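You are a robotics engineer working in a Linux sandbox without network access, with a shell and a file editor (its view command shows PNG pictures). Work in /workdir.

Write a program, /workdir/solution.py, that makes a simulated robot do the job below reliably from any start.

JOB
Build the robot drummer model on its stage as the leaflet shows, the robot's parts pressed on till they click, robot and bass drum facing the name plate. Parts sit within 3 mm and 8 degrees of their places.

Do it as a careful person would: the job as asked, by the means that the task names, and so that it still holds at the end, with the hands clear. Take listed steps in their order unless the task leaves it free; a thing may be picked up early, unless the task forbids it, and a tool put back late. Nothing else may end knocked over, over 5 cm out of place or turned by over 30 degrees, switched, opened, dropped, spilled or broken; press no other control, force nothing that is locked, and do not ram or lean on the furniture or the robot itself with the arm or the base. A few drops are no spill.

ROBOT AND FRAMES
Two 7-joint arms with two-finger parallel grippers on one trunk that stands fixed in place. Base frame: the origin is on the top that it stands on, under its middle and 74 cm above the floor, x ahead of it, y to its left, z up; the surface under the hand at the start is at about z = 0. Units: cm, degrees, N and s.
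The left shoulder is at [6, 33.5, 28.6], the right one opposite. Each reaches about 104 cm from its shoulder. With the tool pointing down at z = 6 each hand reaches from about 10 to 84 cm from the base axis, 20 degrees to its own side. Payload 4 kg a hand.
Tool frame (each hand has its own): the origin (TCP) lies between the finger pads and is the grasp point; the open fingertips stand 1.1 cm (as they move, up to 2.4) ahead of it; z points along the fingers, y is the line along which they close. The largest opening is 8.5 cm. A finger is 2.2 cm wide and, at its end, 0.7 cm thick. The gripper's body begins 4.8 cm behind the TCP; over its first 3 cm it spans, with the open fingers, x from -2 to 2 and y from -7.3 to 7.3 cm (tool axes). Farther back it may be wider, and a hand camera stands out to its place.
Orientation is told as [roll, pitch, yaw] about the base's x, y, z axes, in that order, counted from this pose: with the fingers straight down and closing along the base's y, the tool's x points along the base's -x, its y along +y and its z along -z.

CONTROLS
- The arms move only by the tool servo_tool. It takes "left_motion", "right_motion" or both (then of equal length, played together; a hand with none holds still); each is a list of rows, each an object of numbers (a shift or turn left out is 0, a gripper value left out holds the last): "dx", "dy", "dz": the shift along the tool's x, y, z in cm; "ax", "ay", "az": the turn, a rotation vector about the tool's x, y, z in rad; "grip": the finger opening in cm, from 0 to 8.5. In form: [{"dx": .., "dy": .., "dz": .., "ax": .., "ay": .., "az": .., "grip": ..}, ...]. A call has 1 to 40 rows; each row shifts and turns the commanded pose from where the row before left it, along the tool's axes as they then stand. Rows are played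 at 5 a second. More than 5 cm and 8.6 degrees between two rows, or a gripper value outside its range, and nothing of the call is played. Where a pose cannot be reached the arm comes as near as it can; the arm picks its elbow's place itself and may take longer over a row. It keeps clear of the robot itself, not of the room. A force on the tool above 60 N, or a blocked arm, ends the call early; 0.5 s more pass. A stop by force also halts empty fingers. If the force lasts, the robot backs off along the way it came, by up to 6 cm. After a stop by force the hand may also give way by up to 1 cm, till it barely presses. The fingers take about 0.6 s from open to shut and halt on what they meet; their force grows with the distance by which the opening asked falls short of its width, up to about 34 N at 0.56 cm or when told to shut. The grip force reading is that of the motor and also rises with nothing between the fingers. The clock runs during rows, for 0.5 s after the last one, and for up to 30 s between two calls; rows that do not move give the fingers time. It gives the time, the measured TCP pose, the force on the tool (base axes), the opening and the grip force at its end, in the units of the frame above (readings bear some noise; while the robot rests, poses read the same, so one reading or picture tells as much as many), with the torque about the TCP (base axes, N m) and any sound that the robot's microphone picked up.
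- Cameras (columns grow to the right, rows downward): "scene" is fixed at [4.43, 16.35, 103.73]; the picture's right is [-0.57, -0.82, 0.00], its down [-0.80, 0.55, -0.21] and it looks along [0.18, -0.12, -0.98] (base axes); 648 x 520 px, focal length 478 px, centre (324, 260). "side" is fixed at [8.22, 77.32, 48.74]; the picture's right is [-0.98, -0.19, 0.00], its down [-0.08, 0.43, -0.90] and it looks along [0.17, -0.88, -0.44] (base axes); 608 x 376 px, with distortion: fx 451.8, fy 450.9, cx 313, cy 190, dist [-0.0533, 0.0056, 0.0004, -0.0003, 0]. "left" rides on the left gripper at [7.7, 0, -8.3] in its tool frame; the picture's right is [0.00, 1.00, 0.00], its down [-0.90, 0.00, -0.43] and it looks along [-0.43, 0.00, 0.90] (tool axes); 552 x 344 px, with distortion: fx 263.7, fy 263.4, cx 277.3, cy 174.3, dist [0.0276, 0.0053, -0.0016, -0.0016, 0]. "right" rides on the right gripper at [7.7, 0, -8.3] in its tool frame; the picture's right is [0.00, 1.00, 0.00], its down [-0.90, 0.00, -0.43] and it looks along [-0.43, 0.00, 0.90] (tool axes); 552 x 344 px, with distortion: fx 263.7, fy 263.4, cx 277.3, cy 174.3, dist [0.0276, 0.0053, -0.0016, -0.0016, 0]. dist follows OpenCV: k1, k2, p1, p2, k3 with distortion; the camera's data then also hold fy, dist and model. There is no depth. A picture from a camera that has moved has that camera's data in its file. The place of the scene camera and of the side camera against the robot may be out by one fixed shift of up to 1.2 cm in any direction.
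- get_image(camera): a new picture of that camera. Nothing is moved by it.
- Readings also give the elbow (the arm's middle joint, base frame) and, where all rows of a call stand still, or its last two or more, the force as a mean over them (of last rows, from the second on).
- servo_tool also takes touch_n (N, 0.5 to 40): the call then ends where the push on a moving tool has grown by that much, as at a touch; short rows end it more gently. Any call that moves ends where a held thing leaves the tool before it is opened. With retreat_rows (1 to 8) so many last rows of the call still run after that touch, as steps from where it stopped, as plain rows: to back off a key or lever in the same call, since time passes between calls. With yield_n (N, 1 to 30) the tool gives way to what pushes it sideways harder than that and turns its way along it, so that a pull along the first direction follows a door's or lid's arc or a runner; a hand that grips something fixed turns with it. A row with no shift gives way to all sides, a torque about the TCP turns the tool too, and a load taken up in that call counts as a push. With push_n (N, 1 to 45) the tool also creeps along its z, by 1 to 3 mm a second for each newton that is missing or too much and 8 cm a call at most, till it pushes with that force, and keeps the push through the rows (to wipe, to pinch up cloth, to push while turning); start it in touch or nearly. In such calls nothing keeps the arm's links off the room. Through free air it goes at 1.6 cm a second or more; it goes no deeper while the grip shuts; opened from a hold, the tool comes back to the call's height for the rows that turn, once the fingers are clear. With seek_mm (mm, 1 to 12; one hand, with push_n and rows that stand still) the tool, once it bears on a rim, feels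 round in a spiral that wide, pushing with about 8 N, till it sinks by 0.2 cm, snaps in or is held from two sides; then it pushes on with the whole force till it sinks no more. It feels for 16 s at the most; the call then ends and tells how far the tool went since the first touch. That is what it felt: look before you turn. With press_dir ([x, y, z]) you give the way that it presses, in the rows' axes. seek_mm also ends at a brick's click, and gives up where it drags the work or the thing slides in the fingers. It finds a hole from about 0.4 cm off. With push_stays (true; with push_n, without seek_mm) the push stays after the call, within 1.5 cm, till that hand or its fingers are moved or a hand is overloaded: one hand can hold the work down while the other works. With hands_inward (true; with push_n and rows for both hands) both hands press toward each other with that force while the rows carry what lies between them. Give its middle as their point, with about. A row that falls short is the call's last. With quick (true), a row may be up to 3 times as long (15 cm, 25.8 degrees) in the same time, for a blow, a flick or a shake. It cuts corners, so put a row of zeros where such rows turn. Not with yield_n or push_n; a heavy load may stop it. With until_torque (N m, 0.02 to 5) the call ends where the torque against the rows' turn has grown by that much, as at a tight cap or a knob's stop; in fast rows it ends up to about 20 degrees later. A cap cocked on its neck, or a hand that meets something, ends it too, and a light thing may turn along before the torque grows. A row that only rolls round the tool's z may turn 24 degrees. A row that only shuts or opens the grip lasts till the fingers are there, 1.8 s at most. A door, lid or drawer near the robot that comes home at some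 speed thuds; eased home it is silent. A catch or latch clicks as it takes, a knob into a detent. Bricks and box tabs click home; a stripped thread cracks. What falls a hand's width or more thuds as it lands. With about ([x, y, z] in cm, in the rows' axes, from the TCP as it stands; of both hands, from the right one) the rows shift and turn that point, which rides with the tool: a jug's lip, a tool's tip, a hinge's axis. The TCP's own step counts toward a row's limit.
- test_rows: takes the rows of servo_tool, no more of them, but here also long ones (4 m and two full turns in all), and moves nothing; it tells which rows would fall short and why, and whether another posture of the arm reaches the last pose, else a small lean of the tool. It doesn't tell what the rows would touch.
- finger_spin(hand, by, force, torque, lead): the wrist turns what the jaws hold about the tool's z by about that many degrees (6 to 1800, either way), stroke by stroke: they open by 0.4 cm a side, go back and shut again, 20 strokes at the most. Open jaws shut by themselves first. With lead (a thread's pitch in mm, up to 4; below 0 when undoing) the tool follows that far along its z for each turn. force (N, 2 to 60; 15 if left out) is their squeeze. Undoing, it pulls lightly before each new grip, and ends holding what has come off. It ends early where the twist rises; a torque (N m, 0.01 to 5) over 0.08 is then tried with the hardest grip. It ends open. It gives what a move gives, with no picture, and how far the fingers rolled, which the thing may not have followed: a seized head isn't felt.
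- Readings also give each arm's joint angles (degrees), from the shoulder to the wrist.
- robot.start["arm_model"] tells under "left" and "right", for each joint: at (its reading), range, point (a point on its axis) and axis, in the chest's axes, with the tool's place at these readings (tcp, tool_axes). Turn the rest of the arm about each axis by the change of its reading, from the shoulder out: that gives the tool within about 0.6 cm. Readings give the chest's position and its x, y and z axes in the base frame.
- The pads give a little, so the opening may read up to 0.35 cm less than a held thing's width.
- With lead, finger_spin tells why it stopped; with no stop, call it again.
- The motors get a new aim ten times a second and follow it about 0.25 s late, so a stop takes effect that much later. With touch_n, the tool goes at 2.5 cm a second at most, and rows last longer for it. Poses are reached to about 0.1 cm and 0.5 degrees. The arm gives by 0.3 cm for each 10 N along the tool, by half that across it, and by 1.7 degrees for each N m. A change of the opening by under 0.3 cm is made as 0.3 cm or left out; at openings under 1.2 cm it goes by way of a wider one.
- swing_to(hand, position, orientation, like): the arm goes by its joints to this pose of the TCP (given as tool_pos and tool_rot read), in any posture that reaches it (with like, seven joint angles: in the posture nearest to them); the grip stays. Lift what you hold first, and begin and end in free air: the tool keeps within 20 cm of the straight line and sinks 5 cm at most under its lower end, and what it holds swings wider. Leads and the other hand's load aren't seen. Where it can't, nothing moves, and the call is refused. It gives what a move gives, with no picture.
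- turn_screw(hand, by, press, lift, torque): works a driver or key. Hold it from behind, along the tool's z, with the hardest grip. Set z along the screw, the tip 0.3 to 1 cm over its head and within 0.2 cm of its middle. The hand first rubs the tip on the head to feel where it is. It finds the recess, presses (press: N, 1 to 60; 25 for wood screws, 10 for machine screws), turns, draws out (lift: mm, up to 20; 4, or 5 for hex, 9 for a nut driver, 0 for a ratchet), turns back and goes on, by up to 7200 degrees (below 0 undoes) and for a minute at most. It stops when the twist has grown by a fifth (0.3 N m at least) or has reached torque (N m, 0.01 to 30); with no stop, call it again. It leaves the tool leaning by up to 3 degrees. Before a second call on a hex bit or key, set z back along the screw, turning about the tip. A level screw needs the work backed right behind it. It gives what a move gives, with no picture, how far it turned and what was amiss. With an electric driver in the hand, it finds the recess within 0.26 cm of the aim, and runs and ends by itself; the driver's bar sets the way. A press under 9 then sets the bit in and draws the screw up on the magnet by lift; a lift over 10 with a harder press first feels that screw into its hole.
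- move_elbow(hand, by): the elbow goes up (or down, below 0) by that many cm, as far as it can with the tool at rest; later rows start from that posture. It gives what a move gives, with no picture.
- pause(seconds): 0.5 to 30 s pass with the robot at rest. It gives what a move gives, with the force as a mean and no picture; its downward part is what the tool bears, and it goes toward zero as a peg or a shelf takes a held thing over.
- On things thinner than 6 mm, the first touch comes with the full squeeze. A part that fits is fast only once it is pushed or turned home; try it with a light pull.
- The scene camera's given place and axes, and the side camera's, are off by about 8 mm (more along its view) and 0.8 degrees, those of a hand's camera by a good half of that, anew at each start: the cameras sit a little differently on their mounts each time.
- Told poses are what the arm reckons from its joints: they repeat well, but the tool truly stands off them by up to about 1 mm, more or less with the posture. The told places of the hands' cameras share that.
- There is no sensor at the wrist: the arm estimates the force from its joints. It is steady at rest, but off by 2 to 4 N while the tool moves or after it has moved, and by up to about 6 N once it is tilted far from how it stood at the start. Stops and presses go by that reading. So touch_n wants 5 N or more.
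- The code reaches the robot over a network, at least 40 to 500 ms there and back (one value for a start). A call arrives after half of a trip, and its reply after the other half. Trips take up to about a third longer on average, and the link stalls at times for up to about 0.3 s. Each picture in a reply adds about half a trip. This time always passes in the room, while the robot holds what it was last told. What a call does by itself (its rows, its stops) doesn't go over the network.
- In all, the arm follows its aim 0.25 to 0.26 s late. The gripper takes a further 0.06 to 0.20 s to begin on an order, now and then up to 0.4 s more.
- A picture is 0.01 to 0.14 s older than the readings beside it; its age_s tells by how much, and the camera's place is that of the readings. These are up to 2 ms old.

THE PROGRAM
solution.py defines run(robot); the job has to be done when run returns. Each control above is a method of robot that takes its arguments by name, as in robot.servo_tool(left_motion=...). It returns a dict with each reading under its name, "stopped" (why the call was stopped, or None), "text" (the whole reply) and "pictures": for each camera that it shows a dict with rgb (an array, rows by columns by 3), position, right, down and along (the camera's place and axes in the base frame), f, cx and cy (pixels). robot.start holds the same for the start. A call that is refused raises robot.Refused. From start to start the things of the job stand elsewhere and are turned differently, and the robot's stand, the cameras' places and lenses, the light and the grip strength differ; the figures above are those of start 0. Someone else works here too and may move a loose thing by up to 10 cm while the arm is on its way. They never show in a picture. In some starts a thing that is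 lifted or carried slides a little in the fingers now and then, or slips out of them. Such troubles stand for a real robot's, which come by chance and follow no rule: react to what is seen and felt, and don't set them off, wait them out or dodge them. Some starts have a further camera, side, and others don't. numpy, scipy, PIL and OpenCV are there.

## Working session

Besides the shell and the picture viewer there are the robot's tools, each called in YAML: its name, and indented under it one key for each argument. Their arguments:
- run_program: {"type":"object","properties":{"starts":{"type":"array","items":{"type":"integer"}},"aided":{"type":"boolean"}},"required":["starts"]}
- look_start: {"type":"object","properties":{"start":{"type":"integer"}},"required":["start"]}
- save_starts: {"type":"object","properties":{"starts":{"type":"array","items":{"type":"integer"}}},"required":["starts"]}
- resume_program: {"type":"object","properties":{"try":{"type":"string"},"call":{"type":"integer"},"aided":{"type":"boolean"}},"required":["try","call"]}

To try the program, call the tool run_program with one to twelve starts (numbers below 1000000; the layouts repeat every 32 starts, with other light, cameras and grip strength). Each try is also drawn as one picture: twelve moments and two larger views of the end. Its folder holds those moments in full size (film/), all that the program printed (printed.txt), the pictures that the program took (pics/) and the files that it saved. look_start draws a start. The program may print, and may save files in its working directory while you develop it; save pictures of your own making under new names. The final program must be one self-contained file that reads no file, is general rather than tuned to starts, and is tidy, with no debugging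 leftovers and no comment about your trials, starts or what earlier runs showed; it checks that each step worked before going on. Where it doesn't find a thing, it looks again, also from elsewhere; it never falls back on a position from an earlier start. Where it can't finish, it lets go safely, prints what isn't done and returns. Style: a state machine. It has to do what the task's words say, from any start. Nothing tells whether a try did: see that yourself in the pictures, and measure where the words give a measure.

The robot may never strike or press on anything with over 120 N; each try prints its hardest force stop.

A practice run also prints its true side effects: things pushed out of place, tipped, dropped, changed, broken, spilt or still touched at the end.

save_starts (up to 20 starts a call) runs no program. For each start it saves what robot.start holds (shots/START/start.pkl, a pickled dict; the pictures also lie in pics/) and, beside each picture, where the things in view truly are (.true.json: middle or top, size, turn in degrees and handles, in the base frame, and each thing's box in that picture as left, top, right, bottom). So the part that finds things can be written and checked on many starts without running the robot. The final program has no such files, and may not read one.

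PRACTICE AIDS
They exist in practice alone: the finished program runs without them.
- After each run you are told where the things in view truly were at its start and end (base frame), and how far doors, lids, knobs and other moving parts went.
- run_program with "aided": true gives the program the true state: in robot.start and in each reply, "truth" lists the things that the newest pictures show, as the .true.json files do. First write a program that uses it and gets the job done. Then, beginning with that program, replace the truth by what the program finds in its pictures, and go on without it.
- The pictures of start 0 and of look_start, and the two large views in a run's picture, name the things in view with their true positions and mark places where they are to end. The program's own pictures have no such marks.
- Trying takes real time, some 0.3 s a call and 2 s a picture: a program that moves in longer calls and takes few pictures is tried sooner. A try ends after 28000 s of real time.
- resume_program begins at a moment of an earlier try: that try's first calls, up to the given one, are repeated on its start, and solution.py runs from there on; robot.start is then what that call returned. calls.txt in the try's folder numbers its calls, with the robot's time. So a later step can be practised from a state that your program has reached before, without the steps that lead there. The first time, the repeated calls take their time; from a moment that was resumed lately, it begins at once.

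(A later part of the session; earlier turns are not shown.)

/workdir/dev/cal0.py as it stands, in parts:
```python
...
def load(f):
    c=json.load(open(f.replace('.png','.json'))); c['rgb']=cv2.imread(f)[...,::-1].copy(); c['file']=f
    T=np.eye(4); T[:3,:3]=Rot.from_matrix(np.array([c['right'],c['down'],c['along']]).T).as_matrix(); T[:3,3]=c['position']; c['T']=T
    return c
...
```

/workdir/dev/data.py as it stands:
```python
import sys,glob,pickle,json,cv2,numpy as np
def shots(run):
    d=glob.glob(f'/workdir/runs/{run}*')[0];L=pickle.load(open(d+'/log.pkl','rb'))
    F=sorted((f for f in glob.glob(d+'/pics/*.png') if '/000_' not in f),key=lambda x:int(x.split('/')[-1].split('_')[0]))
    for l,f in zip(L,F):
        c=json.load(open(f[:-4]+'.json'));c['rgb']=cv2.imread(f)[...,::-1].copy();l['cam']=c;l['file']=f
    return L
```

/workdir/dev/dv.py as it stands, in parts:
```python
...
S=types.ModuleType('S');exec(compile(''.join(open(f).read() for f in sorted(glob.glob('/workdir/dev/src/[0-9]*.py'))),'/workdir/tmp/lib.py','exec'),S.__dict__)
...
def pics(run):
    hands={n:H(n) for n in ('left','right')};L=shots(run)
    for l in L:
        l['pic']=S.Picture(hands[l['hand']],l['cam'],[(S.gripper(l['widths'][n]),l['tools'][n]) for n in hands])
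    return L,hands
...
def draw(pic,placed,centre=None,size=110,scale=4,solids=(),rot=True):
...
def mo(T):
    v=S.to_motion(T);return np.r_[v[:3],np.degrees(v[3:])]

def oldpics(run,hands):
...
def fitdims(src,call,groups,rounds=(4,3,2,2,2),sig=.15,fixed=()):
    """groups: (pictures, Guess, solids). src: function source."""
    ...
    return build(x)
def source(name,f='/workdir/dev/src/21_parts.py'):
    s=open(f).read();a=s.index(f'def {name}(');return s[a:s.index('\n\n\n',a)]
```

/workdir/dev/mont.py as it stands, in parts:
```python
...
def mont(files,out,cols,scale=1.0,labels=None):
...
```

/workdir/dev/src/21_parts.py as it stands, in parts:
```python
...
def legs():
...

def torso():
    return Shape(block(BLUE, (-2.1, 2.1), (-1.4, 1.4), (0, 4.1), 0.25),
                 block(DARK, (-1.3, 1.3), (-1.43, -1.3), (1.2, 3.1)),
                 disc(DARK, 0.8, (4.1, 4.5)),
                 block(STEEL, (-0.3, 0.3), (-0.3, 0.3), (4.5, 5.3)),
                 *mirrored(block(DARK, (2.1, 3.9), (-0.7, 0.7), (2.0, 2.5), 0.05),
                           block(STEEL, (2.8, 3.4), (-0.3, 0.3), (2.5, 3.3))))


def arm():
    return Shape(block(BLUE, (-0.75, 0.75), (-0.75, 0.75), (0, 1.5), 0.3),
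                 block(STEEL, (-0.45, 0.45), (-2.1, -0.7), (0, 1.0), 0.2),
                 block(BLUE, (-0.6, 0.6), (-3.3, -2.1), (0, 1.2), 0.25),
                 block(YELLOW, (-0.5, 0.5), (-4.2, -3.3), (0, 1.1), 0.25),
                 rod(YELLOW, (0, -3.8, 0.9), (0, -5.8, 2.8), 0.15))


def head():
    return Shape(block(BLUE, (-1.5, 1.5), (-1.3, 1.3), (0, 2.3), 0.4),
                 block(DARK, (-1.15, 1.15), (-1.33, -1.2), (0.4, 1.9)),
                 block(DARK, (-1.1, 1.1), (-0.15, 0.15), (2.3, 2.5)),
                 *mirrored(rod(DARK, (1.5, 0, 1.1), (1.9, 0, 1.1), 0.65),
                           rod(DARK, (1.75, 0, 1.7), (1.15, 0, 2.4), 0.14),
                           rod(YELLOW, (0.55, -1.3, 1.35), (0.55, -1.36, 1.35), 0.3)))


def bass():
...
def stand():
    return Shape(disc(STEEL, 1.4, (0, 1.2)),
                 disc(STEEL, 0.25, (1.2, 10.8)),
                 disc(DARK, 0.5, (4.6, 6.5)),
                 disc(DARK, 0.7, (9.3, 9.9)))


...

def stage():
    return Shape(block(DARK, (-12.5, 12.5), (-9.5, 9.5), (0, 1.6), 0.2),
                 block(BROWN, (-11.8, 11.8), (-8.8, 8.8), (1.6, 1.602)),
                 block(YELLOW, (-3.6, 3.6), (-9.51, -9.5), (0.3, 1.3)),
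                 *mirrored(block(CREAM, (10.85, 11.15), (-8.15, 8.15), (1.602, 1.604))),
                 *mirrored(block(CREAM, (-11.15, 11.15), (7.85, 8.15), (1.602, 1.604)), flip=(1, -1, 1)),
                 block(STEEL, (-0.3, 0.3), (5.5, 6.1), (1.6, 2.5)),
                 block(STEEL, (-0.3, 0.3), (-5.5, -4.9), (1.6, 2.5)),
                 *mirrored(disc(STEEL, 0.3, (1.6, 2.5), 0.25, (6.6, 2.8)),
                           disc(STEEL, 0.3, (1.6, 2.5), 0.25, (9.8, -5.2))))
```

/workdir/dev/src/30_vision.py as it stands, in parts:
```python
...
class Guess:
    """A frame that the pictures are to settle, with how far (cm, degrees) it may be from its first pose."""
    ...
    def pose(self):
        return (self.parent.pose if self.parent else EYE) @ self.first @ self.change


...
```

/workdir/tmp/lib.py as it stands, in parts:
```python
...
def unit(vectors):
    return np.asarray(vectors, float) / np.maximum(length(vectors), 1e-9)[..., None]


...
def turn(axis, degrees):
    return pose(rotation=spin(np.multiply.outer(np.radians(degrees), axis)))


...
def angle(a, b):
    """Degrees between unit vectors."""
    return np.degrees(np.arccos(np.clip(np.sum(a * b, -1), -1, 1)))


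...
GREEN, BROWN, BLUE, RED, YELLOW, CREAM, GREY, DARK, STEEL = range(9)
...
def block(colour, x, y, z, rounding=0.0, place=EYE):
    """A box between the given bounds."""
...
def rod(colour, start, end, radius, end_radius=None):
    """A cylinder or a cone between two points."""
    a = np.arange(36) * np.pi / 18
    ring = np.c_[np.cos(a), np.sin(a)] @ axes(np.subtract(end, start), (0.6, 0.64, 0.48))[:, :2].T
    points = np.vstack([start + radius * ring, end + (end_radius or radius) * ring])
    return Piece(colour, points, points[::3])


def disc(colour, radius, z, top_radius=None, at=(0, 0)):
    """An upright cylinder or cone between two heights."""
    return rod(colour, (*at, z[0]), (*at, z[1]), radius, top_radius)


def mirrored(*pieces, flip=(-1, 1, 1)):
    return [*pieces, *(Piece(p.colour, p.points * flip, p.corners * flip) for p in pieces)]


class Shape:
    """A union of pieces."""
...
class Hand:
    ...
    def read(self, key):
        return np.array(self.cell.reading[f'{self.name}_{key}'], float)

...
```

```bash
cd /workdir && cat dev/src/40_motion.py && cat dev/devlib.py && cat /tmp/exp.py
```

```text
# ----------------------------------------------------------------------------------------------- arms

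TOOL_DOWN = np.diag([-1.0, 1.0, -1.0])
JOINT_SIGNS = {'left': (-1, 1, 1, 1, 1, 1, 1), 'right': (1, 1, -1, 1, -1, 1, -1)}
JOINT_LOW = np.array([-120, -45, -90, 25, -150, 14, -164])
JOINT_HIGH = np.array([120, 110, 90, 141, 150, 111, 164])
LINK_RADIUS = 4.8
OPEN = 8.5


def glide(start, end, long_way=False):
    """Poses one row apart along the straight line to the end; the tool may roll round the long way."""
    lean = unit(np.cross(start[:3, 2], end[:3, 2])) * np.radians(angle(start[:3, 2], end[:3, 2]))
    rest = (spin(lean) @ start[:3, :3]).T @ end[:3, :3]
    roll = np.arctan2(rest[1, 0], rest[0, 0])
    roll -= long_way * np.copysign(2 * np.pi, roll)
    way = end[:3, 3] - start[:3, 3]
    rows = int(max(length(way) / 3.5, np.degrees(np.hypot(length(lean), roll)) / 8)) + 1
    shares = np.arange(1, rows + 1)[:, None] / rows
    return pose(start[:3, 3] + shares * way, spin(shares * lean) @ start[:3, :3] @ spin(shares * roll * Z))


class Hand:
    """One arm: its geometry, its readings and its moves."""

    def __init__(self, cell, name):
        self.cell, self.name = cell, name
        model = cell.robot.start['arm_model'][name]
        points = np.array([*model['point'], model['tcp']]) + cell.robot.start['chest position']
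        self.shoulder = np.array([*points[0, :2], points[1, 2]])
        self.upper_arm, self.forearm, self.wrist = length(points[[3, 5, 7]] - points[[1, 3, 5]])
        self.side = np.sign(self.shoulder[1])
        self.aim = self.tool
        self.mount = EYE
        self.load = None
        self.hold = EYE

    def read(self, key):
        return np.array(self.cell.reading[f'{self.name}_{key}'], float)

    @property
    def tool(self):
        return pose(self.read('tool_pos'), Rotation.from_euler('xyz', self.read('tool_rot'), True).as_matrix() @ TOOL_DOWN)

    @property
    def width(self):
        return float(self.read('width'))

    @property
    def other(self):
        return next(hand for hand in self.cell.hands if hand is not self)

    def posture(self, tools):
        """Joint angles with the elbow up, and the elbow's place, for a stack of tool poses."""
        reach = tools[:, :3, 3] - self.wrist * tools[:, :3, 2] - self.shoulder
        span = length(reach)
        a, b = self.upper_arm, self.forearm
        heading = np.arctan2(reach[:, 1], reach[:, 0])
        lift = np.arccos(reach[:, 2] / span) - np.arccos(np.clip((a * a + span ** 2 - b * b) / (2 * a * span), -1, 1))
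        bend = np.arccos(np.clip((span ** 2 - a * a - b * b) / (2 * a * b), -1, 1))
        plane = spin(heading[:, None] * Z)
        m = np.swapaxes(plane @ spin((lift + bend)[:, None] * Y), 1, 2) @ tools[:, :3, :3] * (-1, -1, 1)
        joints = np.c_[heading, lift, 0 * lift, bend, np.arctan2(m[:, 1, 2], m[:, 0, 2]),
                       np.arccos(np.clip(m[:, 2, 2], -1, 1)), np.arctan2(m[:, 2, 1], -m[:, 2, 0])]
        return np.degrees(joints), self.shoulder + a * (plane @ spin(lift[:, None] * Y))[:, :, 2]

    def leeway(self, tools):
        """Degrees that are left to the nearest joint limit; below zero where a pose is out of reach."""
        joints = self.posture(tools)[0]
        return np.minimum(joints - JOINT_LOW, JOINT_HIGH - joints).min(1)

    def effort(self, tools):
        """Roughly how many seconds it takes to get to each pose."""
        joints = self.posture(np.concatenate([self.aim[None], tools]))[0]
        return np.abs(joints[1:] - joints[0]).max(1) / 40 + length(tools[:, :3, 3] - self.aim[:3, 3]) / 20

    def links(self, tools):
        """Centres of the balls that stand for the arm's links."""
        elbows = self.posture(tools)[1]
        wrists, flanges = (tools[:, :3, 3] - back * tools[:, :3, 2] for back in (self.wrist, 18))
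        lines = ((self.shoulder + 0.3 * (elbows - self.shoulder), elbows, 6), (elbows, wrists, 7), (wrists, flanges, 3))
        return np.concatenate([np.linspace(a, b, count, axis=1) for a, b, count in lines], 1)

    def servo(self, path, grip=None, still=0, **options):
        """Plays the poses as rows and keeps track of the commanded pose. Returns why it stopped, if it did."""
        path = np.array([self.aim, *path])
        motions = to_motion(inverse(path[:-1]) @ path[1:]).tolist() if len(path) > 1 else []
        rows = [dict(zip(('dx', 'dy', 'dz', 'ax', 'ay', 'az'), motion)) for motion in motions]
        rows += [{} for _ in range(still)]
        if grip is not None:
            rows[0]['grip'] = float(np.clip(grip, 0, OPEN))
        stopped = self.cell.call('servo_tool', **{f'{self.name}_motion': rows}, **options)
        astray = to_motion(inverse(path[-1]) @ self.tool)
        lost_track = stopped or 'push_n' in options or length(astray[:3]) > 0.5 or length(astray[3:]) > 0.03
        self.aim = self.tool if lost_track else path[-1]
        return stopped

    def grip(self, width):
        self.servo([], grip=width, still=1)

    def slide(self, end, step=1.5, **options):
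        """A short, straight and slow move."""
        motion = to_motion(inverse(self.aim) @ end)
        rows = int(max(length(motion[:3]) / step, length(motion[3:]) / 0.07)) + 1
        return self.servo(self.aim @ from_motion(np.arange(1, rows + 1)[:, None] / rows * motion), **options)

    def swing(self, tool):
        """Goes by the joints to a pose in the elbow-up posture."""
        orientation = Rotation.from_matrix(tool[:3, :3] @ TOOL_DOWN).as_euler('xyz', True)
        like = self.posture(tool[None])[0][0] * JOINT_SIGNS[self.name]
        try:
            stopped = self.cell.call('swing_to', hand=self.name, position=tool[:3, 3].tolist(),
                                     orientation=orientation.tolist(), like=like.tolist())
        except self.cell.robot.Refused:
            return False
        self.aim = self.tool
        return not stopped

    def raise_elbow(self):
        """Brings the arm back to the posture that the plans count on."""
        joints, elbow = (values[0] for values in self.posture(self.aim[None]))
        if length(self.read('elbow') - elbow) > 9:
            self.cell.call('move_elbow', hand=self.name, by=float(elbow[2] - self.read('elbow')[2]) + 1)
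            self.aim = self.tool
        if np.abs(self.read('joint angles') * JOINT_SIGNS[self.name] - joints).max() > 75 and self.aim[2, 3] > 13:
            self.swing(self.aim)

    def travel(self, path, grip=None):
        """Follows a planned path in legs, mending the posture between them."""
        legs = np.array_split(path, int(np.ceil(len(path) / 20)))
        for leg in legs:
            for attempt in range(3):
                stopped = self.servo(leg, grip=grip, still=2 * (leg is legs[-1]))
                if stopped and any(word in stopped for word in ('force', 'blocked', 'left the')):
                    raise Setback(f'the {self.name} arm was stopped: {stopped}')
                self.raise_elbow()
                astray = length(leg[:, :3, 3] - self.aim[:3, 3]) + 20 * length(to_motion(inverse(self.aim) @ leg)[:, 3:])
                if astray[-1] < 1.5:
                    break
                ahead = leg[min(astray.argmin() + 1, len(leg) - 1):]
                leg = np.concatenate([glide(self.aim, ahead[0]), ahead[1:]])[:38]
            else:
                raise Setback(f'the {self.name} arm fell short of its path')


class Cell:
    """The robot, what is known of the things around it, and paths that keep clear of them."""

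    def __init__(self, robot):
        self.robot, self.reading = robot, robot.start
        self.hands = [Hand(self, 'left'), Hand(self, 'right')]
        self.things = []
        self.sounds = ''
        self.random = np.random.default_rng(0)

    def call(self, control, **arguments):
        self.reading = getattr(self.robot, control)(**arguments)
        self.sounds += str(self.reading.get('heard') or '')
        for hand in self.hands:
            if hand.load:
                hand.load.pose = hand.tool @ hand.hold
        return self.reading['stopped']

    def clearance(self, hand, tools, width, load=None, skip=()):
        """The least room between a hand with its arm and the things, at each tool pose. load is a shape and its hold."""
        room = np.full(len(tools), -np.inf)
        alive = np.flatnonzero(hand.leeway(tools) > -4)
        room[alive] = np.inf
        for thing in self.things:
            alive = alive[room[alive] > -0.5]
            if thing.pose is None or thing in skip or not len(alive):
                continue
            gaps = [room[alive], gap_between(gripper(width), tools[alive], thing.shape, thing.pose)]
            if load:
                gaps.append(gap_between(load[0], tools[alive] @ load[1], thing.shape, thing.pose))
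            room[alive] = np.min(gaps, 0)
        alive = alive[room[alive] > -0.5]
        if len(alive):
            links = hand.links(tools[alive])
            for thing in self.things:
                if thing.pose is not None and thing not in skip:
                    gaps = thing.shape.distance(carry(inverse(thing.pose), links)).min(1) - LINK_RADIUS
                    room[alive] = np.minimum(room[alive], gaps)
        return room

    @staticmethod
    def elbow_room(hand, tools, width, other_tool):
        """The least room between the two arms at each tool pose of one of them."""
        links, other_links = hand.links(tools), hand.other.links(other_tool[None])[0]
        mine, theirs = gripper(width), gripper(hand.other.width)
        return np.min([length(links[:, :, None] - other_links).min((1, 2)) - 2 * LINK_RADIUS - 2,
                       mine.distance(carry(inverse(tools), other_links)).min(1) - LINK_RADIUS - 1,
                       theirs.distance(carry(inverse(other_tool), links)).min(1) - LINK_RADIUS - 1,
                       theirs.gap(mine, inverse(other_tool) @ tools)], 0)

    def detours(self, hand, start, end):
        """Lists of poses to pass through, the plainest first."""
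        def raised(tool, height):
            return shift(z=max(height - tool[2, 3], 0)) @ tool

        if length(end[:3, 3] - start[:3, 3]) < 10:
            yield []
        for height in (16, 20, 24):
            yield [raised(start, height), raised(end, height)]
        for _ in range(150):
            height = self.random.uniform(12, 26)
            place = (self.random.uniform(22, 44), hand.side * self.random.uniform(-5, 40), height + 2)
            direction = self.random.dirichlet((0.5, 0.5, 0.5)) @ (-Z, start[:3, 2], end[:3, 2])
            via = pose(place, axes(direction, self.random.normal(size=3)))
            back = shift(z=-self.random.choice([0, 6]))
            yield [start @ back, raised(start @ back, height), via, raised(end @ back, height), end @ back]

    def path(self, hand, end, width, mind_other=True):
        """Poses that lead the hand to the end without touching anything, or None."""
        def room(tools):
            gaps = self.clearance(hand, tools, width, hand.load and (hand.load.shape, hand.hold), [hand.load])
            return np.minimum(gaps, self.elbow_room(hand, tools, width, hand.other.aim)) if mind_other else gaps

        start = hand.aim
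        start_room, end_room = room(np.array([start, end]))
        if end_room < 0:
            return None
        least_leeway = min(hand.leeway(start[None])[0] - 1, 0)
        for detour in self.detours(hand, start, end):
            path = start[None]
            for stop in [*detour, end]:
                if np.allclose(stop, path[-1], atol=1e-3):
                    continue
                legs = [glide(path[-1], stop, long_way) for long_way in (False, True)]
                legs = [leg for leg in legs if hand.leeway(leg).min() > least_leeway]
                if not legs:
                    break
                path = np.concatenate([path, legs[0]])
            else:
                wanted = [have + 0.1 * np.maximum(length(path[:, :3, 3] - tool[:3, 3]) - 6, 0)
                          for have, tool in ((start_room, start), (end_room, end))]
                if (room(path) >= np.minimum(1.7, np.min(wanted, 0)) - 0.2).all():
                    return path[1:] if len(path) > 1 else path
        return None

    def make_way(self, hand, tools):
        """Parks the other hand, as near by as will do, clear of this hand at all these tool poses."""
        other = hand.other
        if self.elbow_room(hand, tools, OPEN, other.aim).min() > 1.8:
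            return
        places = np.array(list(itertools.product((24, 32, 40), other.side * np.array([14, 26, 38, 50, 62]), [24])))
        parks = (pose(places, TOOL_DOWN)[:, None] @ turn(Z, np.array([10, 90, 170, 260]))).reshape(-1, 4, 4)
        parks = parks[(self.clearance(other, parks, OPEN) > 2) & (other.leeway(parks) > 3)]
        room = np.array([self.elbow_room(hand, tools[::-2], OPEN, park).min() for park in parks])
        for index in np.argsort(other.effort(parks) - 5 * np.minimum(room, 5))[:6]:
            path = self.path(other, parks[index], other.width)
            if path is not None:
                return other.travel(path)
        raise Setback(f'the {other.name} hand cannot make way')

    def go(self, hand, end, width=None, move_other=True):
        """Takes a hand through free air, and first gets the other hand out of the way if it has to."""
        widest = hand.width if width is None else max(width, hand.width)
        if move_other and not hand.other.load:
            path = self.path(hand, end, widest, mind_other=False)
            if path is not None:
                self.make_way(hand, path)
        path = self.path(hand, end, widest)
        if path is None:
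            raise Setback(f'no way for the {hand.name} hand')
        hand.travel(path, width)


# dev-only helpers for data collection
import pickle, os, time
class Thing:
    def __init__(s,name,shape,p): s.name,s.shape,s.pose=name,shape,p
def rough_room(cell,bx=34.3,by=-2.5):
    B=shift(bx,by)
    cell.things+=[Thing('room',Shape(block(GREY,(-60,60),(-90,90),(-5,0)),block(GREEN,(-15.5,15.5),(-39,39),(0,.9)),block(BROWN,(3.2,40),(-52,52),(67.5,72)),block(GREY,(39.5,45),(-90,90),(0,90)),
      block(GREY,(-12.5,21),(47.7,80),(0,15)),block(GREY,(-3,38),(-85,-48.3),(0,14))),B),
      Thing('robot',Shape(disc(DARK,4.8,(0,9)),block(DARK,(-10,6.5),(-3,3),(9,13.5)),rod(DARK,(0,0,10),(-6,0,90),3),disc(GREY,6,(0,33),at=(6,33)),disc(GREY,6,(0,33),at=(6,-33))),EYE),
      Thing('leaflet',Shape(Piece(CREAM,[(x,y,z) for y in (-25,25) for x,z in ((17.5,0),(37.5,27.5),(38.5,0))])),B)]
def box_of(t):
    s=np.array(t['size'])/2
    return Thing(t['name'],Shape(block(GREY,(-s[0],s[0]),(-s[1],s[1]),(-s[2],s[2]))),pose(t['centre'])@turn(Z,t['yaw']))
def campose(c): return pose(c['position'],Rotation.from_matrix(np.array([c['right'],c['down'],c['along']]).T).as_matrix())
LOG=[]
def snap(cell,h,tag):
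    r=cell.robot.get_image(camera=h.name)
    LOG.append(dict(tag=tag,hand=h.name,tools={x.name:x.tool for x in cell.hands},widths={x.name:x.width for x in cell.hands},truth=r.get('truth')))
    pickle.dump(LOG,open('log.pkl','wb'))
    return r
def view_tool(h,target,dist,az,el,roll=0):
    d=-np.array([np.cos(np.radians(el))*np.cos(np.radians(az)),np.cos(np.radians(el))*np.sin(np.radians(az)),np.sin(np.radians(el))])
    R=axes(d,np.cross(Z,d))
    return pose(np.array(target)-dist*d,R)@turn(Z,roll)@inverse(h.cam)
def view(cell,h,target,dist,az,el,tag,rolls=(0,)):
    for dd in (0,3,6):
      for de in (0,8,16,24):
        for ro in rolls:
            T=view_tool(h,target,dist+dd,az,min(el+de,88),ro)
            if h.leeway(T[None])[0]>4 and cell.clearance(h,T[None],h.width)[0]>1.0:
                try: cell.go(h,T)
                except Setback as e: print(tag,e);continue
                snap(cell,h,tag);return True
    return False
def run(robot):
    cell=Cell(robot);L,R=cell.hands;rough_room(cell);t0=time.time()
    for h in cell.hands: h.cam=inverse(h.tool)@campose(robot.start['pictures'][h.name])
    n={14:0,46:1,78:2,22:3}[int(os.getcwd().split('start')[-1])]
    parts=[t for t in robot.start['truth'] if 'leaflet' not in t['name'] and 'board' not in t['name']]
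    cell.things+=[box_of(t) for t in parts]
    park=lambda h:cell.go(h,pose((33,30*h.side,24),TOOL_DOWN)@turn(Z,90))
    park(L)
    for h in (R,L):
        for az,el,ro,d in ((180,60,0,26),(90*h.side,45,0,26),(135*h.side,80,90,22),(30*h.side,70,0,24),(-120*h.side,70,0,26),(150*h.side,42,0,24)):
            view(cell,h,(37.3,-2.5,2.5),d,az,el,'stage',(ro,ro+180))
        park(h)
    # name, hand, offset y from centre, closing axis, width, tip height over base
    G=[[('seated robot legs',R,1.35,0,3.6,4.0),('robot torso',R,0,1,2.8,3.4),('small model tom',L,0,0,3,1.9)],
       [('robot arm',R,-.15,0,1.2,.4),('model cymbal stand',L,0,0,1.4,9.0),('model bass drum',L,0,1,1.2,7.3)],
       [('model snare drum',L,0,0,4.4,4.0),('model floor tom',L,0,0,4.6,4.2),('small model cymbal',R,0,0,1,.75)],
       [('robot head',R,0,0,3.8,1.0),('large model cymbal',R,0,0,1,.75),('large model tom',R,0,0,4,2.6)]][n%4]
    for name,h,oy,ax,w,tip in G:
      try:
        b=[t for t in cell.things if t.name==name][0];c=b.pose[:3,3].copy()
        k=0
        for az in (180,100*h.side,-100*h.side,10*h.side,50,-50):
            if k<3: k+=view(cell,h,c,15,az,40,name,(0,180)) or view(cell,h.other,c,15,az,40,name,(0,180))
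        if tip<0: continue
        t=[t for t in snap(cell,h,name)['truth'] if t['name']==name];t=min(t,key=lambda t:length(np.array(t['centre'])-c));b.pose=box_of(t).pose
        g=[b.pose@shift(0,oy,-t['size'][2]/2+tip+fingertip_reach(w))@turn(Z,90*(1-ax)+f)@pose(rotation=TOOL_DOWN) for f in ((0,180) if 'robot' in name or 'bass' in name else range(0,360,30))]
        g=max(g,key=lambda T:min(h.leeway(T[None])[0]/10,cell.clearance(h,(T@shift(z=-8))[None],8.5)[0]))
        cell.go(h,g@shift(z=-8),min(w+2,8.5))
        t=[t for t in snap(cell,h,name)['truth'] if t['name']==name];t=min(t,key=lambda t:length(np.array(t['centre'])-c));d=np.array(t['centre'])-b.pose[:3,3]
        print(name,'moved',d);g=pose(d)@g;b.pose=pose(d)@b.pose;h.slide(g@shift(z=-8),still=1)
        h.slide(g,still=1);h.grip(0);print(name,h.width,cell.reading['clock'],time.time()-t0)
        h.load=b;h.hold=inverse(h.tool)@b.pose;h.slide(g@shift(z=-8));o=h.other;first=True
        for yaw in (0,-50,-90,-180,-270):
            T=pose((35,3*h.side,14-h.hold[2,3]*-1+0),TOOL_DOWN)@turn(Z,-yaw)
            if h.leeway(T[None])[0]<1: print('leeway',yaw);continue
            cell.go(h,T)
            if first: snap(cell,h,name+' held');view(cell,o,b.pose[:3,3],15,90*o.side,8,name+' held',(0,180));first=False
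            else: snap(cell,o,name+' held')
        park(o);cell.go(h,g@shift(z=-8));h.slide(g@shift(z=-.05),still=1);h.load=None;h.grip(min(w+2,8.5));h.slide(g@shift(z=-8),grip=None);h.grip(8.5);park(h)
      except Setback as e: print(name,e)
    print('done',cell.reading['clock'],time.time()-t0,time.process_time())
```

View /workdir/start0/pics/000_scene.png

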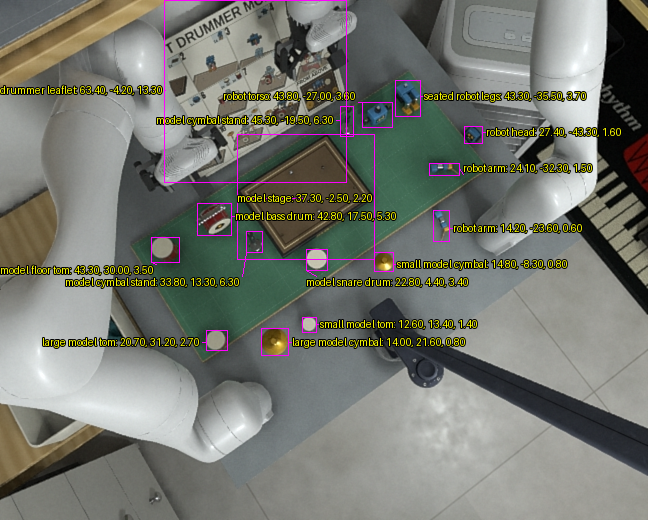

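```bash
cd /workdir && ls tmp | head -50; ls runs; cat > /tmp/a.py <<'E'
from dv import *
M=pickle.load(open('tmp/mounts.pkl','rb'));print({k:(type(v),) for k,v in M.items()})
k=list(M)[0];print(M[k])
L,h=pics('013_start14')
for i,l in enumerate(L): print(i,l['tag'],l['hand'],end=' | ')
print(L[12]['truth'][0])
E
dev/py /tmp/a.py; cat dev/mont.py dev/truth.py; cat dev/fake.py
```

```text
a.png
b.png
cal14.pkl
lib.py
mounts.pkl
003_start14
004_start14
005_start14
006_start14
007_start14
008_start14
009_start14
010_start13
011_start12
011_start44
011_start76
012_start14
013_start14
013_start22
013_start46
013_start78
{'013_start14': (<class 'dict'>,), '013_start46': (<class 'dict'>,), '013_start78': (<class 'dict'>,), '013_start22': (<class 'dict'>,)}
{'left': array([[ 1.  ,  0.  , -0.  ,  0.1 ],
       [-0.  ,  1.  , -0.  , -0.52],
       [ 0.  ,  0.  ,  1.  ,  0.87],
       [ 0.  ,  0.  ,  0.  ,  1.  ]]), 'right': array([[ 1.  , -0.  , -0.  ,  0.47],
       [ 0.  ,  1.  , -0.01,  0.1 ],
       [ 0.  ,  0.01,  1.  ,  0.84],
       [ 0.  ,  0.  ,  0.  ,  1.  ]])}
0 stage right | 1 stage right | 2 stage right | 3 stage right | 4 stage right | 5 stage right | 6 stage left | 7 stage left | 8 stage left | 9 stage left | 10 stage left | 11 stage left | 12 seated robot legs right | 13 seated robot legs right | 14 seated robot legs right | 15 seated robot legs right | 16 seated robot legs right | 17 seated robot legs held right | 18 seated robot legs held left | 19 seated robot legs held left | 20 seated robot legs held left | 21 robot torso right | 22 robot torso right | 23 robot torso right | 24 robot torso right | 25 robot torso held right | 26 robot torso held left | 27 robot torso held left | 28 robot torso held left | 29 robot torso held left | 30 robot torso held left | 31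 small model tom right | 32 small model tom left | 33 small model tom left | 34 small model tom left | 35 small model tom left | 36 small model tom held left | 37 small model tom held right | 38 small model tom held right | 39 small model tom held right | 40 small model tom held right | {'name': 'model stage', 'centre': [37.3, -2.5, 2.2], 'size': [25.0, 19.0, 2.5], 'yaw': -90.0, 'tilt': 0, 'foot_top_z': [0.9, 3.4]}
import cv2,sys,numpy as np
def mont(files,out,cols,scale=1.0,labels=None):
    ims=[cv2.imread(f) if isinstance(f,str) else f for f in files]
    h=max(i.shape[0] for i in ims);w=max(i.shape[1] for i in ims)
    rows=(len(ims)+cols-1)//cols
    M=np.zeros((rows*h,cols*w,3),np.uint8)
    for k,i in enumerate(ims):
        i=i.copy()
        if labels: cv2.putText(i,str(labels[k]),(3,14),0,0.5,(0,255,255),1)
        M[k//cols*h:k//cols*h+i.shape[0],k%cols*w:k%cols*w+i.shape[1]]=i
    if scale!=1: M=cv2.resize(M,None,fx=scale,fy=scale,interpolation=cv2.INTER_CUBIC if scale>1 else cv2.INTER_AREA)
    cv2.imwrite(out,M)
if __name__=='__main__':
    mont(sys.argv[4:],sys.argv[1],int(sys.argv[2]),float(sys.argv[3]),[f[-22:] for f in sys.argv[4:]])
import json,glob
def truth(s):
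    T=[]
    for f in sorted(glob.glob(f'/workdir/shots/{s}/pics/000_*.true.json')):
        for t in json.load(open(f))['things']:
            if not any(u['name']==t['name'] and u.get('centre')==t.get('centre') for u in T): T.append(t)
    return T
# kinematic stand-in for the robot, for catching programming errors offline
import pickle,numpy as np,sys
sys.path.insert(0,'/workdir/dev')
from truth import truth
from scipy.spatial.transform import Rotation as Rot
class Fake:
    class Refused(Exception): pass
    def __init__(s,n,S):
        s.start=pickle.load(open(f'/workdir/shots/{n}/start.pkl','rb'));s.start['truth']=truth(n);s.r=dict(s.start);s.S=S;s.calls=0
        s.cell=S.Cell(s);s.T={h.name:h.tool for h in s.cell.hands}
    def put(s):
        s.calls+=1;s.r=dict(s.r)
        for h in s.cell.hands:
            T=s.T[h.name];q,e=h.posture(T[None]);n=h.name
            s.r.update({n+'_tool_pos':T[:3,3].tolist(),n+'_tool_rot':Rot.from_matrix(T[:3,:3]@s.S.TOOL_DOWN).as_euler('xyz',True).tolist(),n+'_elbow':e[0].tolist(),n+'_joint angles':(q[0]*s.S.JOINT_SIGNS[n]).tolist()})
        return s.r
    def servo_tool(s,left_motion=None,right_motion=None,**k):
        for n,m in (('left',left_motion),('right',right_motion)):
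            if m:
                assert 1<=len(m)<=40
                for r in m:
                    v=np.array([r.get(k,0) for k in ('dx','dy','dz','ax','ay','az')],float);assert np.linalg.norm(v[:3])<=5 and np.linalg.norm(v[3:])<=.15,v
                    s.T[n]=s.T[n]@s.S.from_motion(v)
                    if 'grip' in r: s.r[n+'_width']=r['grip']
                s.r['clock']+=.2*len(m)+.9
        return s.put()
    def move_elbow(s,**k): return s.put()
    def swing_to(s,**k): return s.put()
    def get_image(s,camera): return dict(truth=s.start['truth'],pictures=s.start['pictures'])
```

```bash
cd /workdir && python3 - <<'E'
import re
p='dev/src/21_parts.py';s=open(p).read()
a=s.index('def stage():')
s=s[:a]+'''def stage():
    return Shape(block(DARK, (-12.5, 12.5), (-9.5, 9.5), (0, 1.6), 0.45),
                 block(BROWN, (-11.8, 11.8), (-8.8, 8.8), (1.6, 1.602)),
                 block(YELLOW, (-3.55, 3.55), (-9.51, -9.5), (0.25, 1.25)),
                 *mirrored(block(CREAM, (10.89, 11.11), (-8.11, 8.11), (1.602, 1.604))),
                 *mirrored(block(CREAM, (-11.11, 11.11), (7.89, 8.11), (1.602, 1.604)), flip=(1, -1, 1)),
                 block(STEEL, (-0.25, 0.25), (5.55, 6.05), (1.6, 2.5)),
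                 block(STEEL, (-0.25, 0.25), (-5.45, -4.95), (1.6, 2.5)),
                 *mirrored(disc(STEEL, 0.24, (1.6, 2.5), at=(6.6, 2.8)),
                           disc(STEEL, 0.24, (1.6, 2.5), at=(9.8, -5.2))))


'''
open(p,'w').write(s)
E
cat >> dev/dv.py <<'E'
_R={}
def run13(n):
    if n not in _R:
        L,h=pics(f'013_start{n}');M=pickle.load(open('/workdir/tmp/mounts.pkl','rb'))[f'013_start{n}']
        for k in h: h[k].mount=M[k]
        _R[n]=(L,h)
    return _R[n]
def part_groups(n,name,idx,held,shape,yaw_fix=0,round_=False):
    """on-table group and held group"""
    L,h=run13(n)
    def tp(l,near=None):
        ts=[t for t in l['truth'] if t['name']==name]
        if not ts: return None
        cam=l['pic'].camera
        t=min(ts,key=lambda t:S.angle(S.unit(np.array(t['centre'])-cam[:3,3]),cam[:3,2]))
        return S.pose(t['centre'])@S.turn(S.Z,t['yaw']+yaw_fix)@S.pose(-shape.centre*(1,1,0)-(0,0,t['size'][2]/2)),t
    G=[]
    T,t=tp(L[idx[0]]);G.append(([L[i]['pic'] for i in idx],S.Guess(T,(.3,.3,.15),(.5,.5,.1 if round_ else 5)),[]))
    if held:
        T,t2=tp(L[held[0]]) or tp(L[held[1]]);G.append(([L[i]['pic'] for i in held],S.Guess(T,(.3,.3,.2),(3,3,.1 if round_ else 5)),[]))
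    return G
def show(G,shape,out='/workdir/tmp/a.png',size=110,scale=3.4,cols=4):
    mont([draw(p,[(shape,g.pose)],size=size,scale=scale*1.,rot=False) for P,g,_ in G for p in P],out,cols)
E
cat > /tmp/a.py <<'E'
from dv import *
sh=S.legs();G=part_groups(14,'seated robot legs',range(12,17),(17,18),sh)
t=time.time()
sh=fitdims(source('legs'),'legs()',G,rounds=(5,4,3,2,2),sig=.12)
print(time.time()-t,[mo(g.change) for _,g,_ in G])
show(G,sh,size=150,scale=2.6)
E
dev/py /tmp/a.py
```

```text
def legs():
    return Shape(block(BLUE, (-1.79, 1.79), (-1.20, 1.20), (3.39, 4.62), 0.22),
                 block(STEEL, (-0.25, 0.25), (-0.25, 0.25), (4.64, 5.52)),
                 block(DARK, (-1.18, 1.18), (-1.18, 1.18), (0, 1.21), 0.16),
                 disc(DARK, 1.67, (2.81, 3.53)),
                 disc(STEEL, 0.39, (1.21, 3.00)),
                 *mirrored(block(BLUE, (0.56, 1.73), (-3.58, -1.20), (3.42, 4.50), 0.27),
                           block(STEEL, (0.65, 1.53), (-3.58, -2.60), (0.65, 3.53), 0.20),
                           block(YELLOW, (0.43, 1.85), (-4.60, -2.39), (0, 0.83), 0.24))) 
  med res 0.39
1.930743932723999 [array([ 0.  ,  0.04, -0.02, -0.25,  0.24, -0.14]), array([-0.02,  0.14,  0.02, -0.29,  0.67,  0.42])]
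```

View /workdir/tmp/a.png

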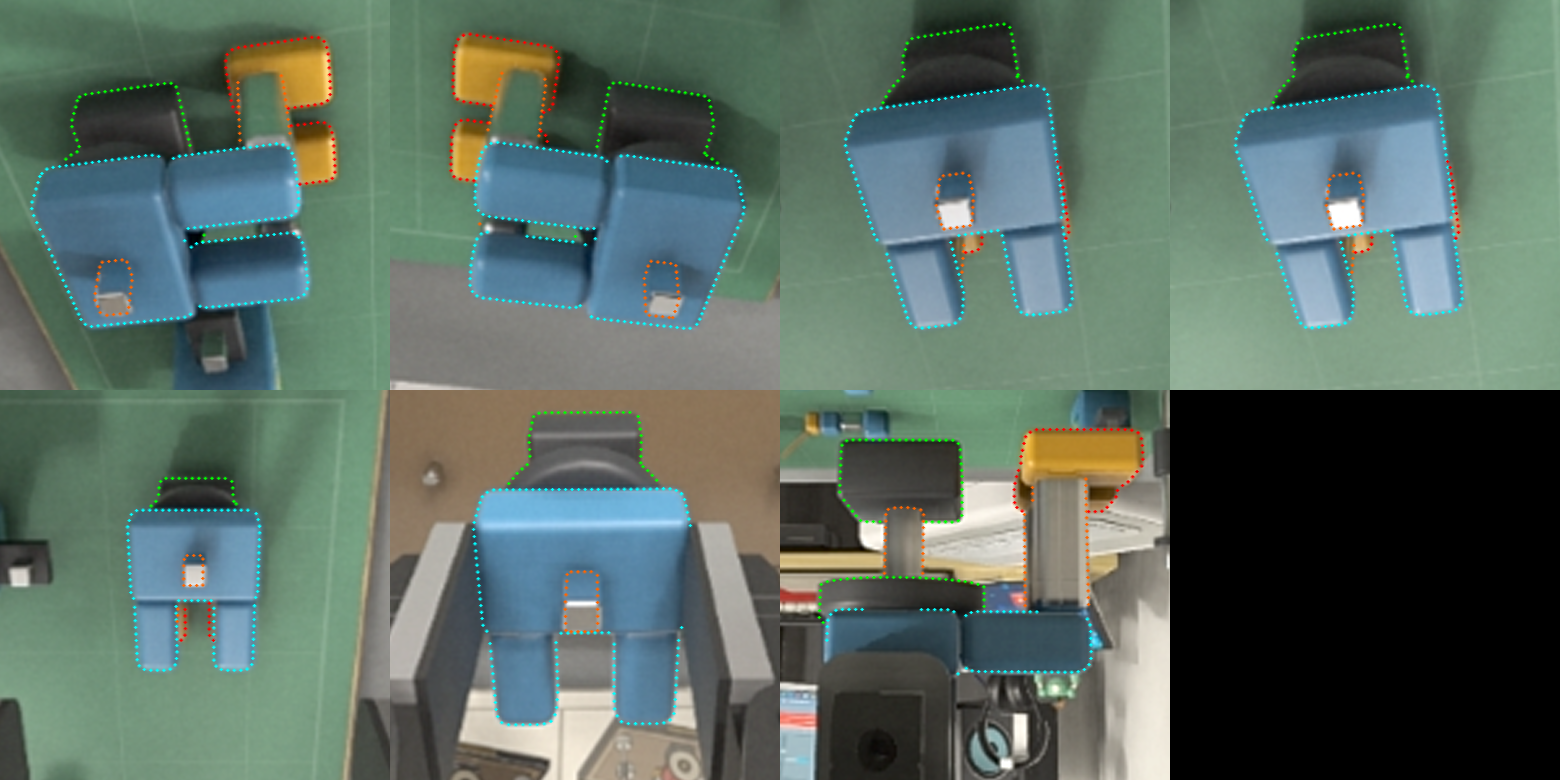

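```bash
cd /workdir && python3 - <<'E'
p='dev/src/21_parts.py';s=open(p).read()
a=s.index('def legs():');b=s.index('def torso')
s=s[:a]+'''def legs():
    return Shape(block(BLUE, (-1.8, 1.8), (-1.2, 1.2), (3.4, 4.6), 0.22),
                 block(STEEL, (-0.25, 0.25), (-0.25, 0.25), (4.6, 5.5)),
                 block(DARK, (-1.2, 1.2), (-1.2, 1.2), (0, 1.2), 0.15),
                 disc(DARK, 1.7, (2.8, 3.45)),
                 disc(STEEL, 0.4, (1.2, 2.8)),
                 *mirrored(block(BLUE, (0.55, 1.75), (-3.6, -1.2), (3.4, 4.5), 0.27),
                           block(STEEL, (0.65, 1.55), (-3.57, -2.6), (0.7, 3.5), 0.2),
                           block(YELLOW, (0.45, 1.85), (-4.6, -2.4), (0, 0.8), 0.24)))


'''+s[b:]
open(p,'w').write(s)
E
cat > /tmp/a.py <<'E'
from dv import *
L,h=run13(14)
sh=S.torso();G=part_groups(14,'robot torso',range(21,25),(),sh)
# older sets: calibrate on the stage first
for run in ('005','009'):
    O=oldpics(run,h)
    print(run,[(o['n'],o['pic'].hand.name[0]) for o in O])
sh=fitdims(source('torso'),'torso()',G,rounds=(5,4,3,2,2),sig=.12)
print([mo(g.change) for _,g,_ in G])
show(G,sh,size=150,scale=2.6)
E
dev/py /tmp/a.py
```

```text
005 [('007', 'r'), ('012', 'r'), ('018', 'r'), ('023', 'r'), ('028', 'r'), ('032', 'r'), ('037', 'r'), ('042', 'r'), ('047', 'r'), ('052', 'r'), ('057', 'r'), ('062', 'r'), ('067', 'r'), ('072', 'r'), ('077', 'r')]
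009 [('009', 'r'), ('013', 'l'), ('018', 'l'), ('034', 'r'), ('038', 'l'), ('043', 'l'), ('058', 'r'), ('061', 'l'), ('066', 'l'), ('080', 'r'), ('084', 'l'), ('088', 'l'), ('111', 'l'), ('115', 'r'), ('119', 'r')]
def torso():
    return Shape(block(BLUE, (-2.00, 2.00), (-1.41, 1.41), (0, 4.05), 0.32),
                 block(DARK, (-1.30, 1.30), (-1.46, -1.30), (1.19, 3.10)),
                 disc(DARK, 0.78, (4.03, 4.42)),
                 block(STEEL, (-0.29, 0.29), (-0.29, 0.29), (4.50, 5.30)),
                 *mirrored(block(DARK, (1.96, 3.89), (-0.69, 0.69), (1.95, 2.43), 0.09),
                           block(STEEL, (2.93, 3.40), (-0.29, 0.29), (2.49, 3.33)))) 
  med res 0.22
[array([ 0.03,  0.02, -0.05, -0.25,  0.05, -0.33])]
```

View /workdir/tmp/a.png

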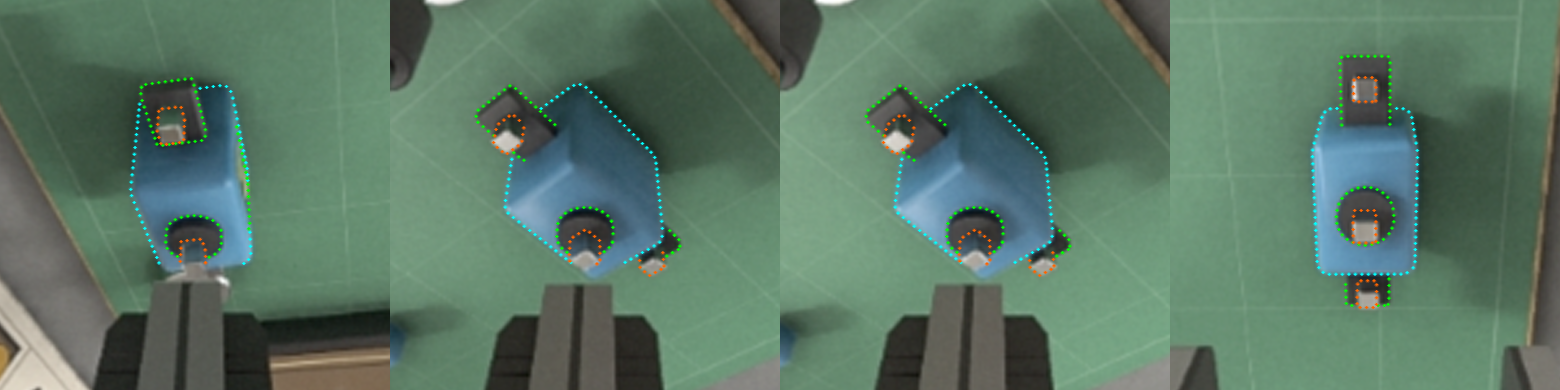

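```bash
cd /workdir && python3 - <<'E'
p='dev/src/21_parts.py';s=open(p).read()
a=s.index('def torso():');b=s.index('def arm')
s=s[:a]+'''def torso():
    return Shape(block(BLUE, (-2.0, 2.0), (-1.4, 1.4), (0, 4.0), 0.32),
                 block(DARK, (-1.3, 1.3), (-1.43, -1.3), (1.2, 3.1)),
                 disc(DARK, 0.8, (4.0, 4.4)),
                 block(STEEL, (-0.25, 0.25), (-0.25, 0.25), (4.4, 5.3)),
                 *mirrored(block(DARK, (2.0, 3.9), (-0.7, 0.7), (2.0, 2.4), 0.08),
                           block(STEEL, (2.9, 3.4), (-0.25, 0.25), (2.4, 3.3))))


'''+s[b:]
open(p,'w').write(s)
E
cat > /tmp/a.py <<'E'
from dv import *
L,h=run13(46)
print([t for t in L[12]['truth'] if 'arm' in t['name']])
sh=S.arm();G=part_groups(46,'robot arm',range(12,17),(17,18),sh)
sh=fitdims(source('arm'),'arm()',G,rounds=(6,5,4,3,2,2),sig=.12)
print([mo(g.change) for _,g,_ in G])
show(G,sh,size=150,scale=2.6)
E
dev/py /tmp/a.py
```

```text
[{'name': 'robot arm', 'centre': [28.2, -21.5, 2.4], 'size': [1.5, 6.7, 2.9], 'yaw': -90.0, 'tilt': 0, 'foot_top_z': [0.9, 3.8]}, {'name': 'robot arm', 'centre': [28.2, -29.0, 2.4], 'size': [1.5, 6.7, 2.9], 'yaw': -90.0, 'tilt': 0, 'foot_top_z': [0.9, 3.8]}]
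def arm():
    return Shape(block(BLUE, (-0.74, 0.74), (-0.74, 0.74), (0, 1.56), 0.26),
                 block(STEEL, (-0.45, 0.45), (-2.11, -0.84), (0, 1.07), 0.20),
                 block(BLUE, (-0.59, 0.59), (-3.40, -2.20), (0, 1.28), 0.28),
                 block(YELLOW, (-0.49, 0.49), (-4.27, -3.39), (0, 1.19), 0.27),
                 rod(YELLOW, (0, -3.85, 0.85), (0, -5.78, 2.78), 0.15)) 
  med res 0.24
[array([-0.1 ,  0.04, -0.04, -0.13,  0.17, -0.05]), array([-0.02, -0.04,  0.11, -0.12,  0.2 , -0.06])]
```

View /workdir/tmp/a.png

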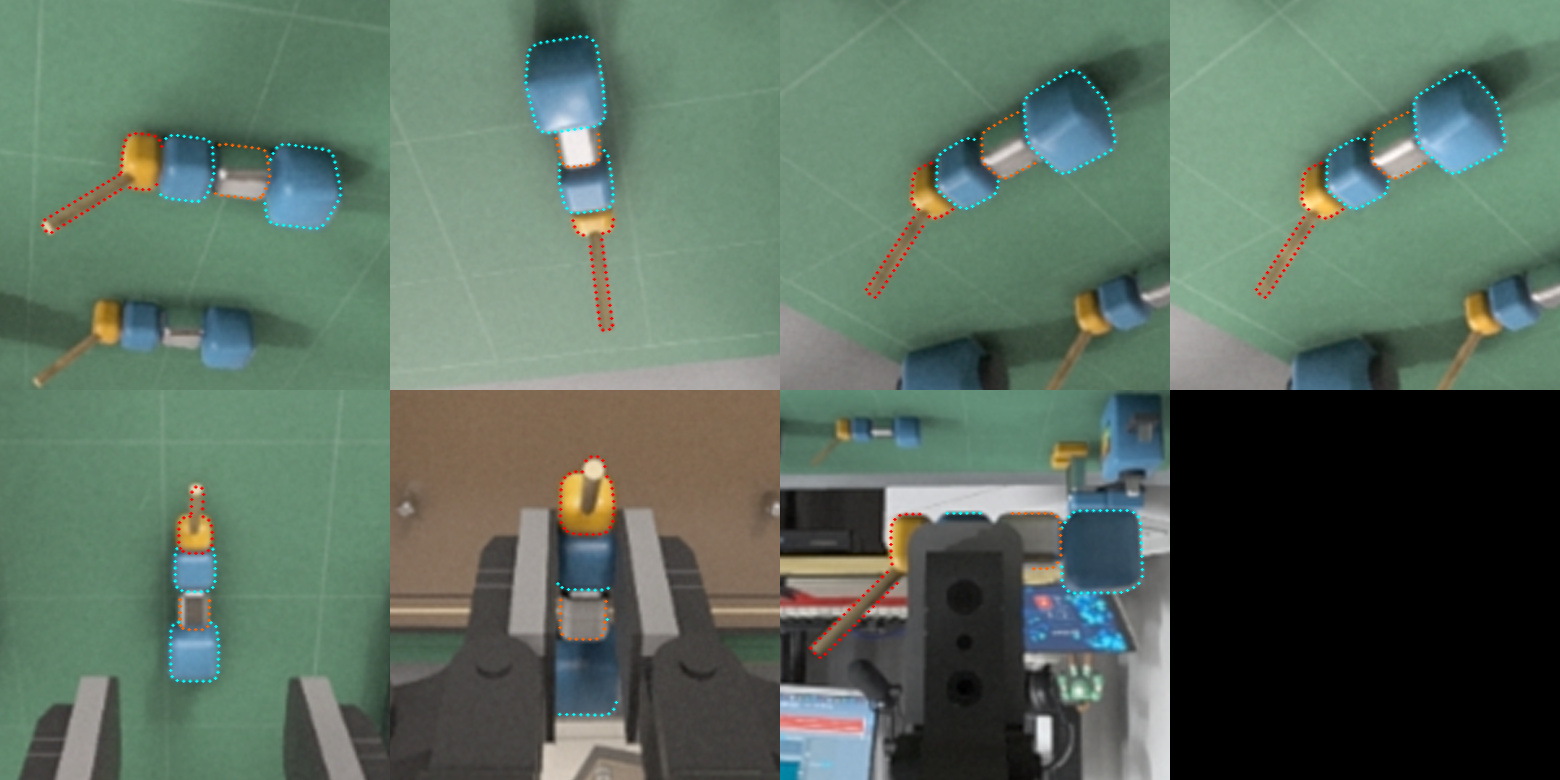

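```bash
cd /workdir && python3 - <<'E'
p='dev/src/21_parts.py';s=open(p).read()
a=s.index('def arm():');b=s.index('def head')
s=s[:a]+'''def arm():
    return Shape(block(BLUE, (-0.75, 0.75), (-0.75, 0.75), (0, 1.55), 0.26),
                 block(STEEL, (-0.45, 0.45), (-2.2, -0.75), (0, 1.05), 0.2),
                 block(BLUE, (-0.6, 0.6), (-3.4, -2.2), (0, 1.25), 0.28),
                 block(YELLOW, (-0.5, 0.5), (-4.28, -3.4), (0, 1.18), 0.27),
                 rod(BROWN, (0, -3.85, 0.85), (0, -5.8, 2.8), 0.15))


'''+s[b:]
open(p,'w').write(s)
E
cat > /tmp/a.py <<'E'
from dv import *
ims=[]
sh=S.stand();G=part_groups(46,'model cymbal stand',range(23,28),(28,29),sh,round_=True)
sh=fitdims(source('stand'),'stand()',G,rounds=(6,5,4,3,2,2),sig=.2)
print([mo(g.change) for _,g,_ in G])
ims+=[draw(p,[(sh,g.pose)],size=230,scale=1.7,rot=False) for P,g,_ in G for p in P]
sh=S.bass();G=part_groups(46,'model bass drum',range(33,38),(38,39),sh)
sh=fitdims(source('bass'),'bass()',G,rounds=(6,5,4,3,2,2),sig=.15)
print([mo(g.change) for _,g,_ in G])
ims2=[draw(p,[(sh,g.pose)],size=230,scale=1.7,rot=False) for P,g,_ in G for p in P]
mont([ims[i] for i in (0,1,3,4,5,6)]+[ims2[i] for i in (0,1,3,4,5,6)],'tmp/a.png',4)
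E
dev/py /tmp/a.py
```

```text
def stand():
    return Shape(disc(STEEL, 1.34, (0, 1.20)),
                 disc(STEEL, 0.27, (1.20, 10.60)),
                 disc(DARK, 0.58, (4.52, 6.45)),
                 disc(DARK, 0.69, (9.41, 9.81))) 
  med res 0.52
[array([-0.01, -0.14,  0.05, -0.01,  0.01, -0.  ]), array([-0.01, -0.18,  0.06, -1.59,  0.78, -0.01])]
def bass():
    return Shape(block(DARK, (-2.04, 2.04), (-1.84, 1.84), (0, 1.27), 0.32),
                 rod(RED, (0, -1.90, 3.94), (0, 2.00, 3.94), 2.74),
                 rod(STEEL, (0, -1.98, 4.00), (0, -1.81, 4.00), 2.83),
                 rod(STEEL, (0, 1.69, 4.02), (0, 1.95, 4.02), 2.79),
                 rod(CREAM, (0, -2.01, 4.03), (0, -2.10, 4.03), 2.69),
                 rod(DARK, (0, -2.02, 4.20), (0, -1.90, 4.20), 1.35),
                 rod(YELLOW, (0, -2.05, 4.07), (0, -1.90, 4.07), 0.39),
                 block(STEEL, (-3.26, 3.26), (-0.63, 0.63), (7.56, 7.74)),
                 *mirrored(disc(STEEL, 0.63, (7.57, 8.81), 0.13, (2.67, 0)))) 
  med res 0.85
[array([-0.02, -0.09, -0.1 , -0.13,  0.31,  0.03]), array([-0.04,  0.45, -0.08,  0.09, -0.61,  2.44])]
```

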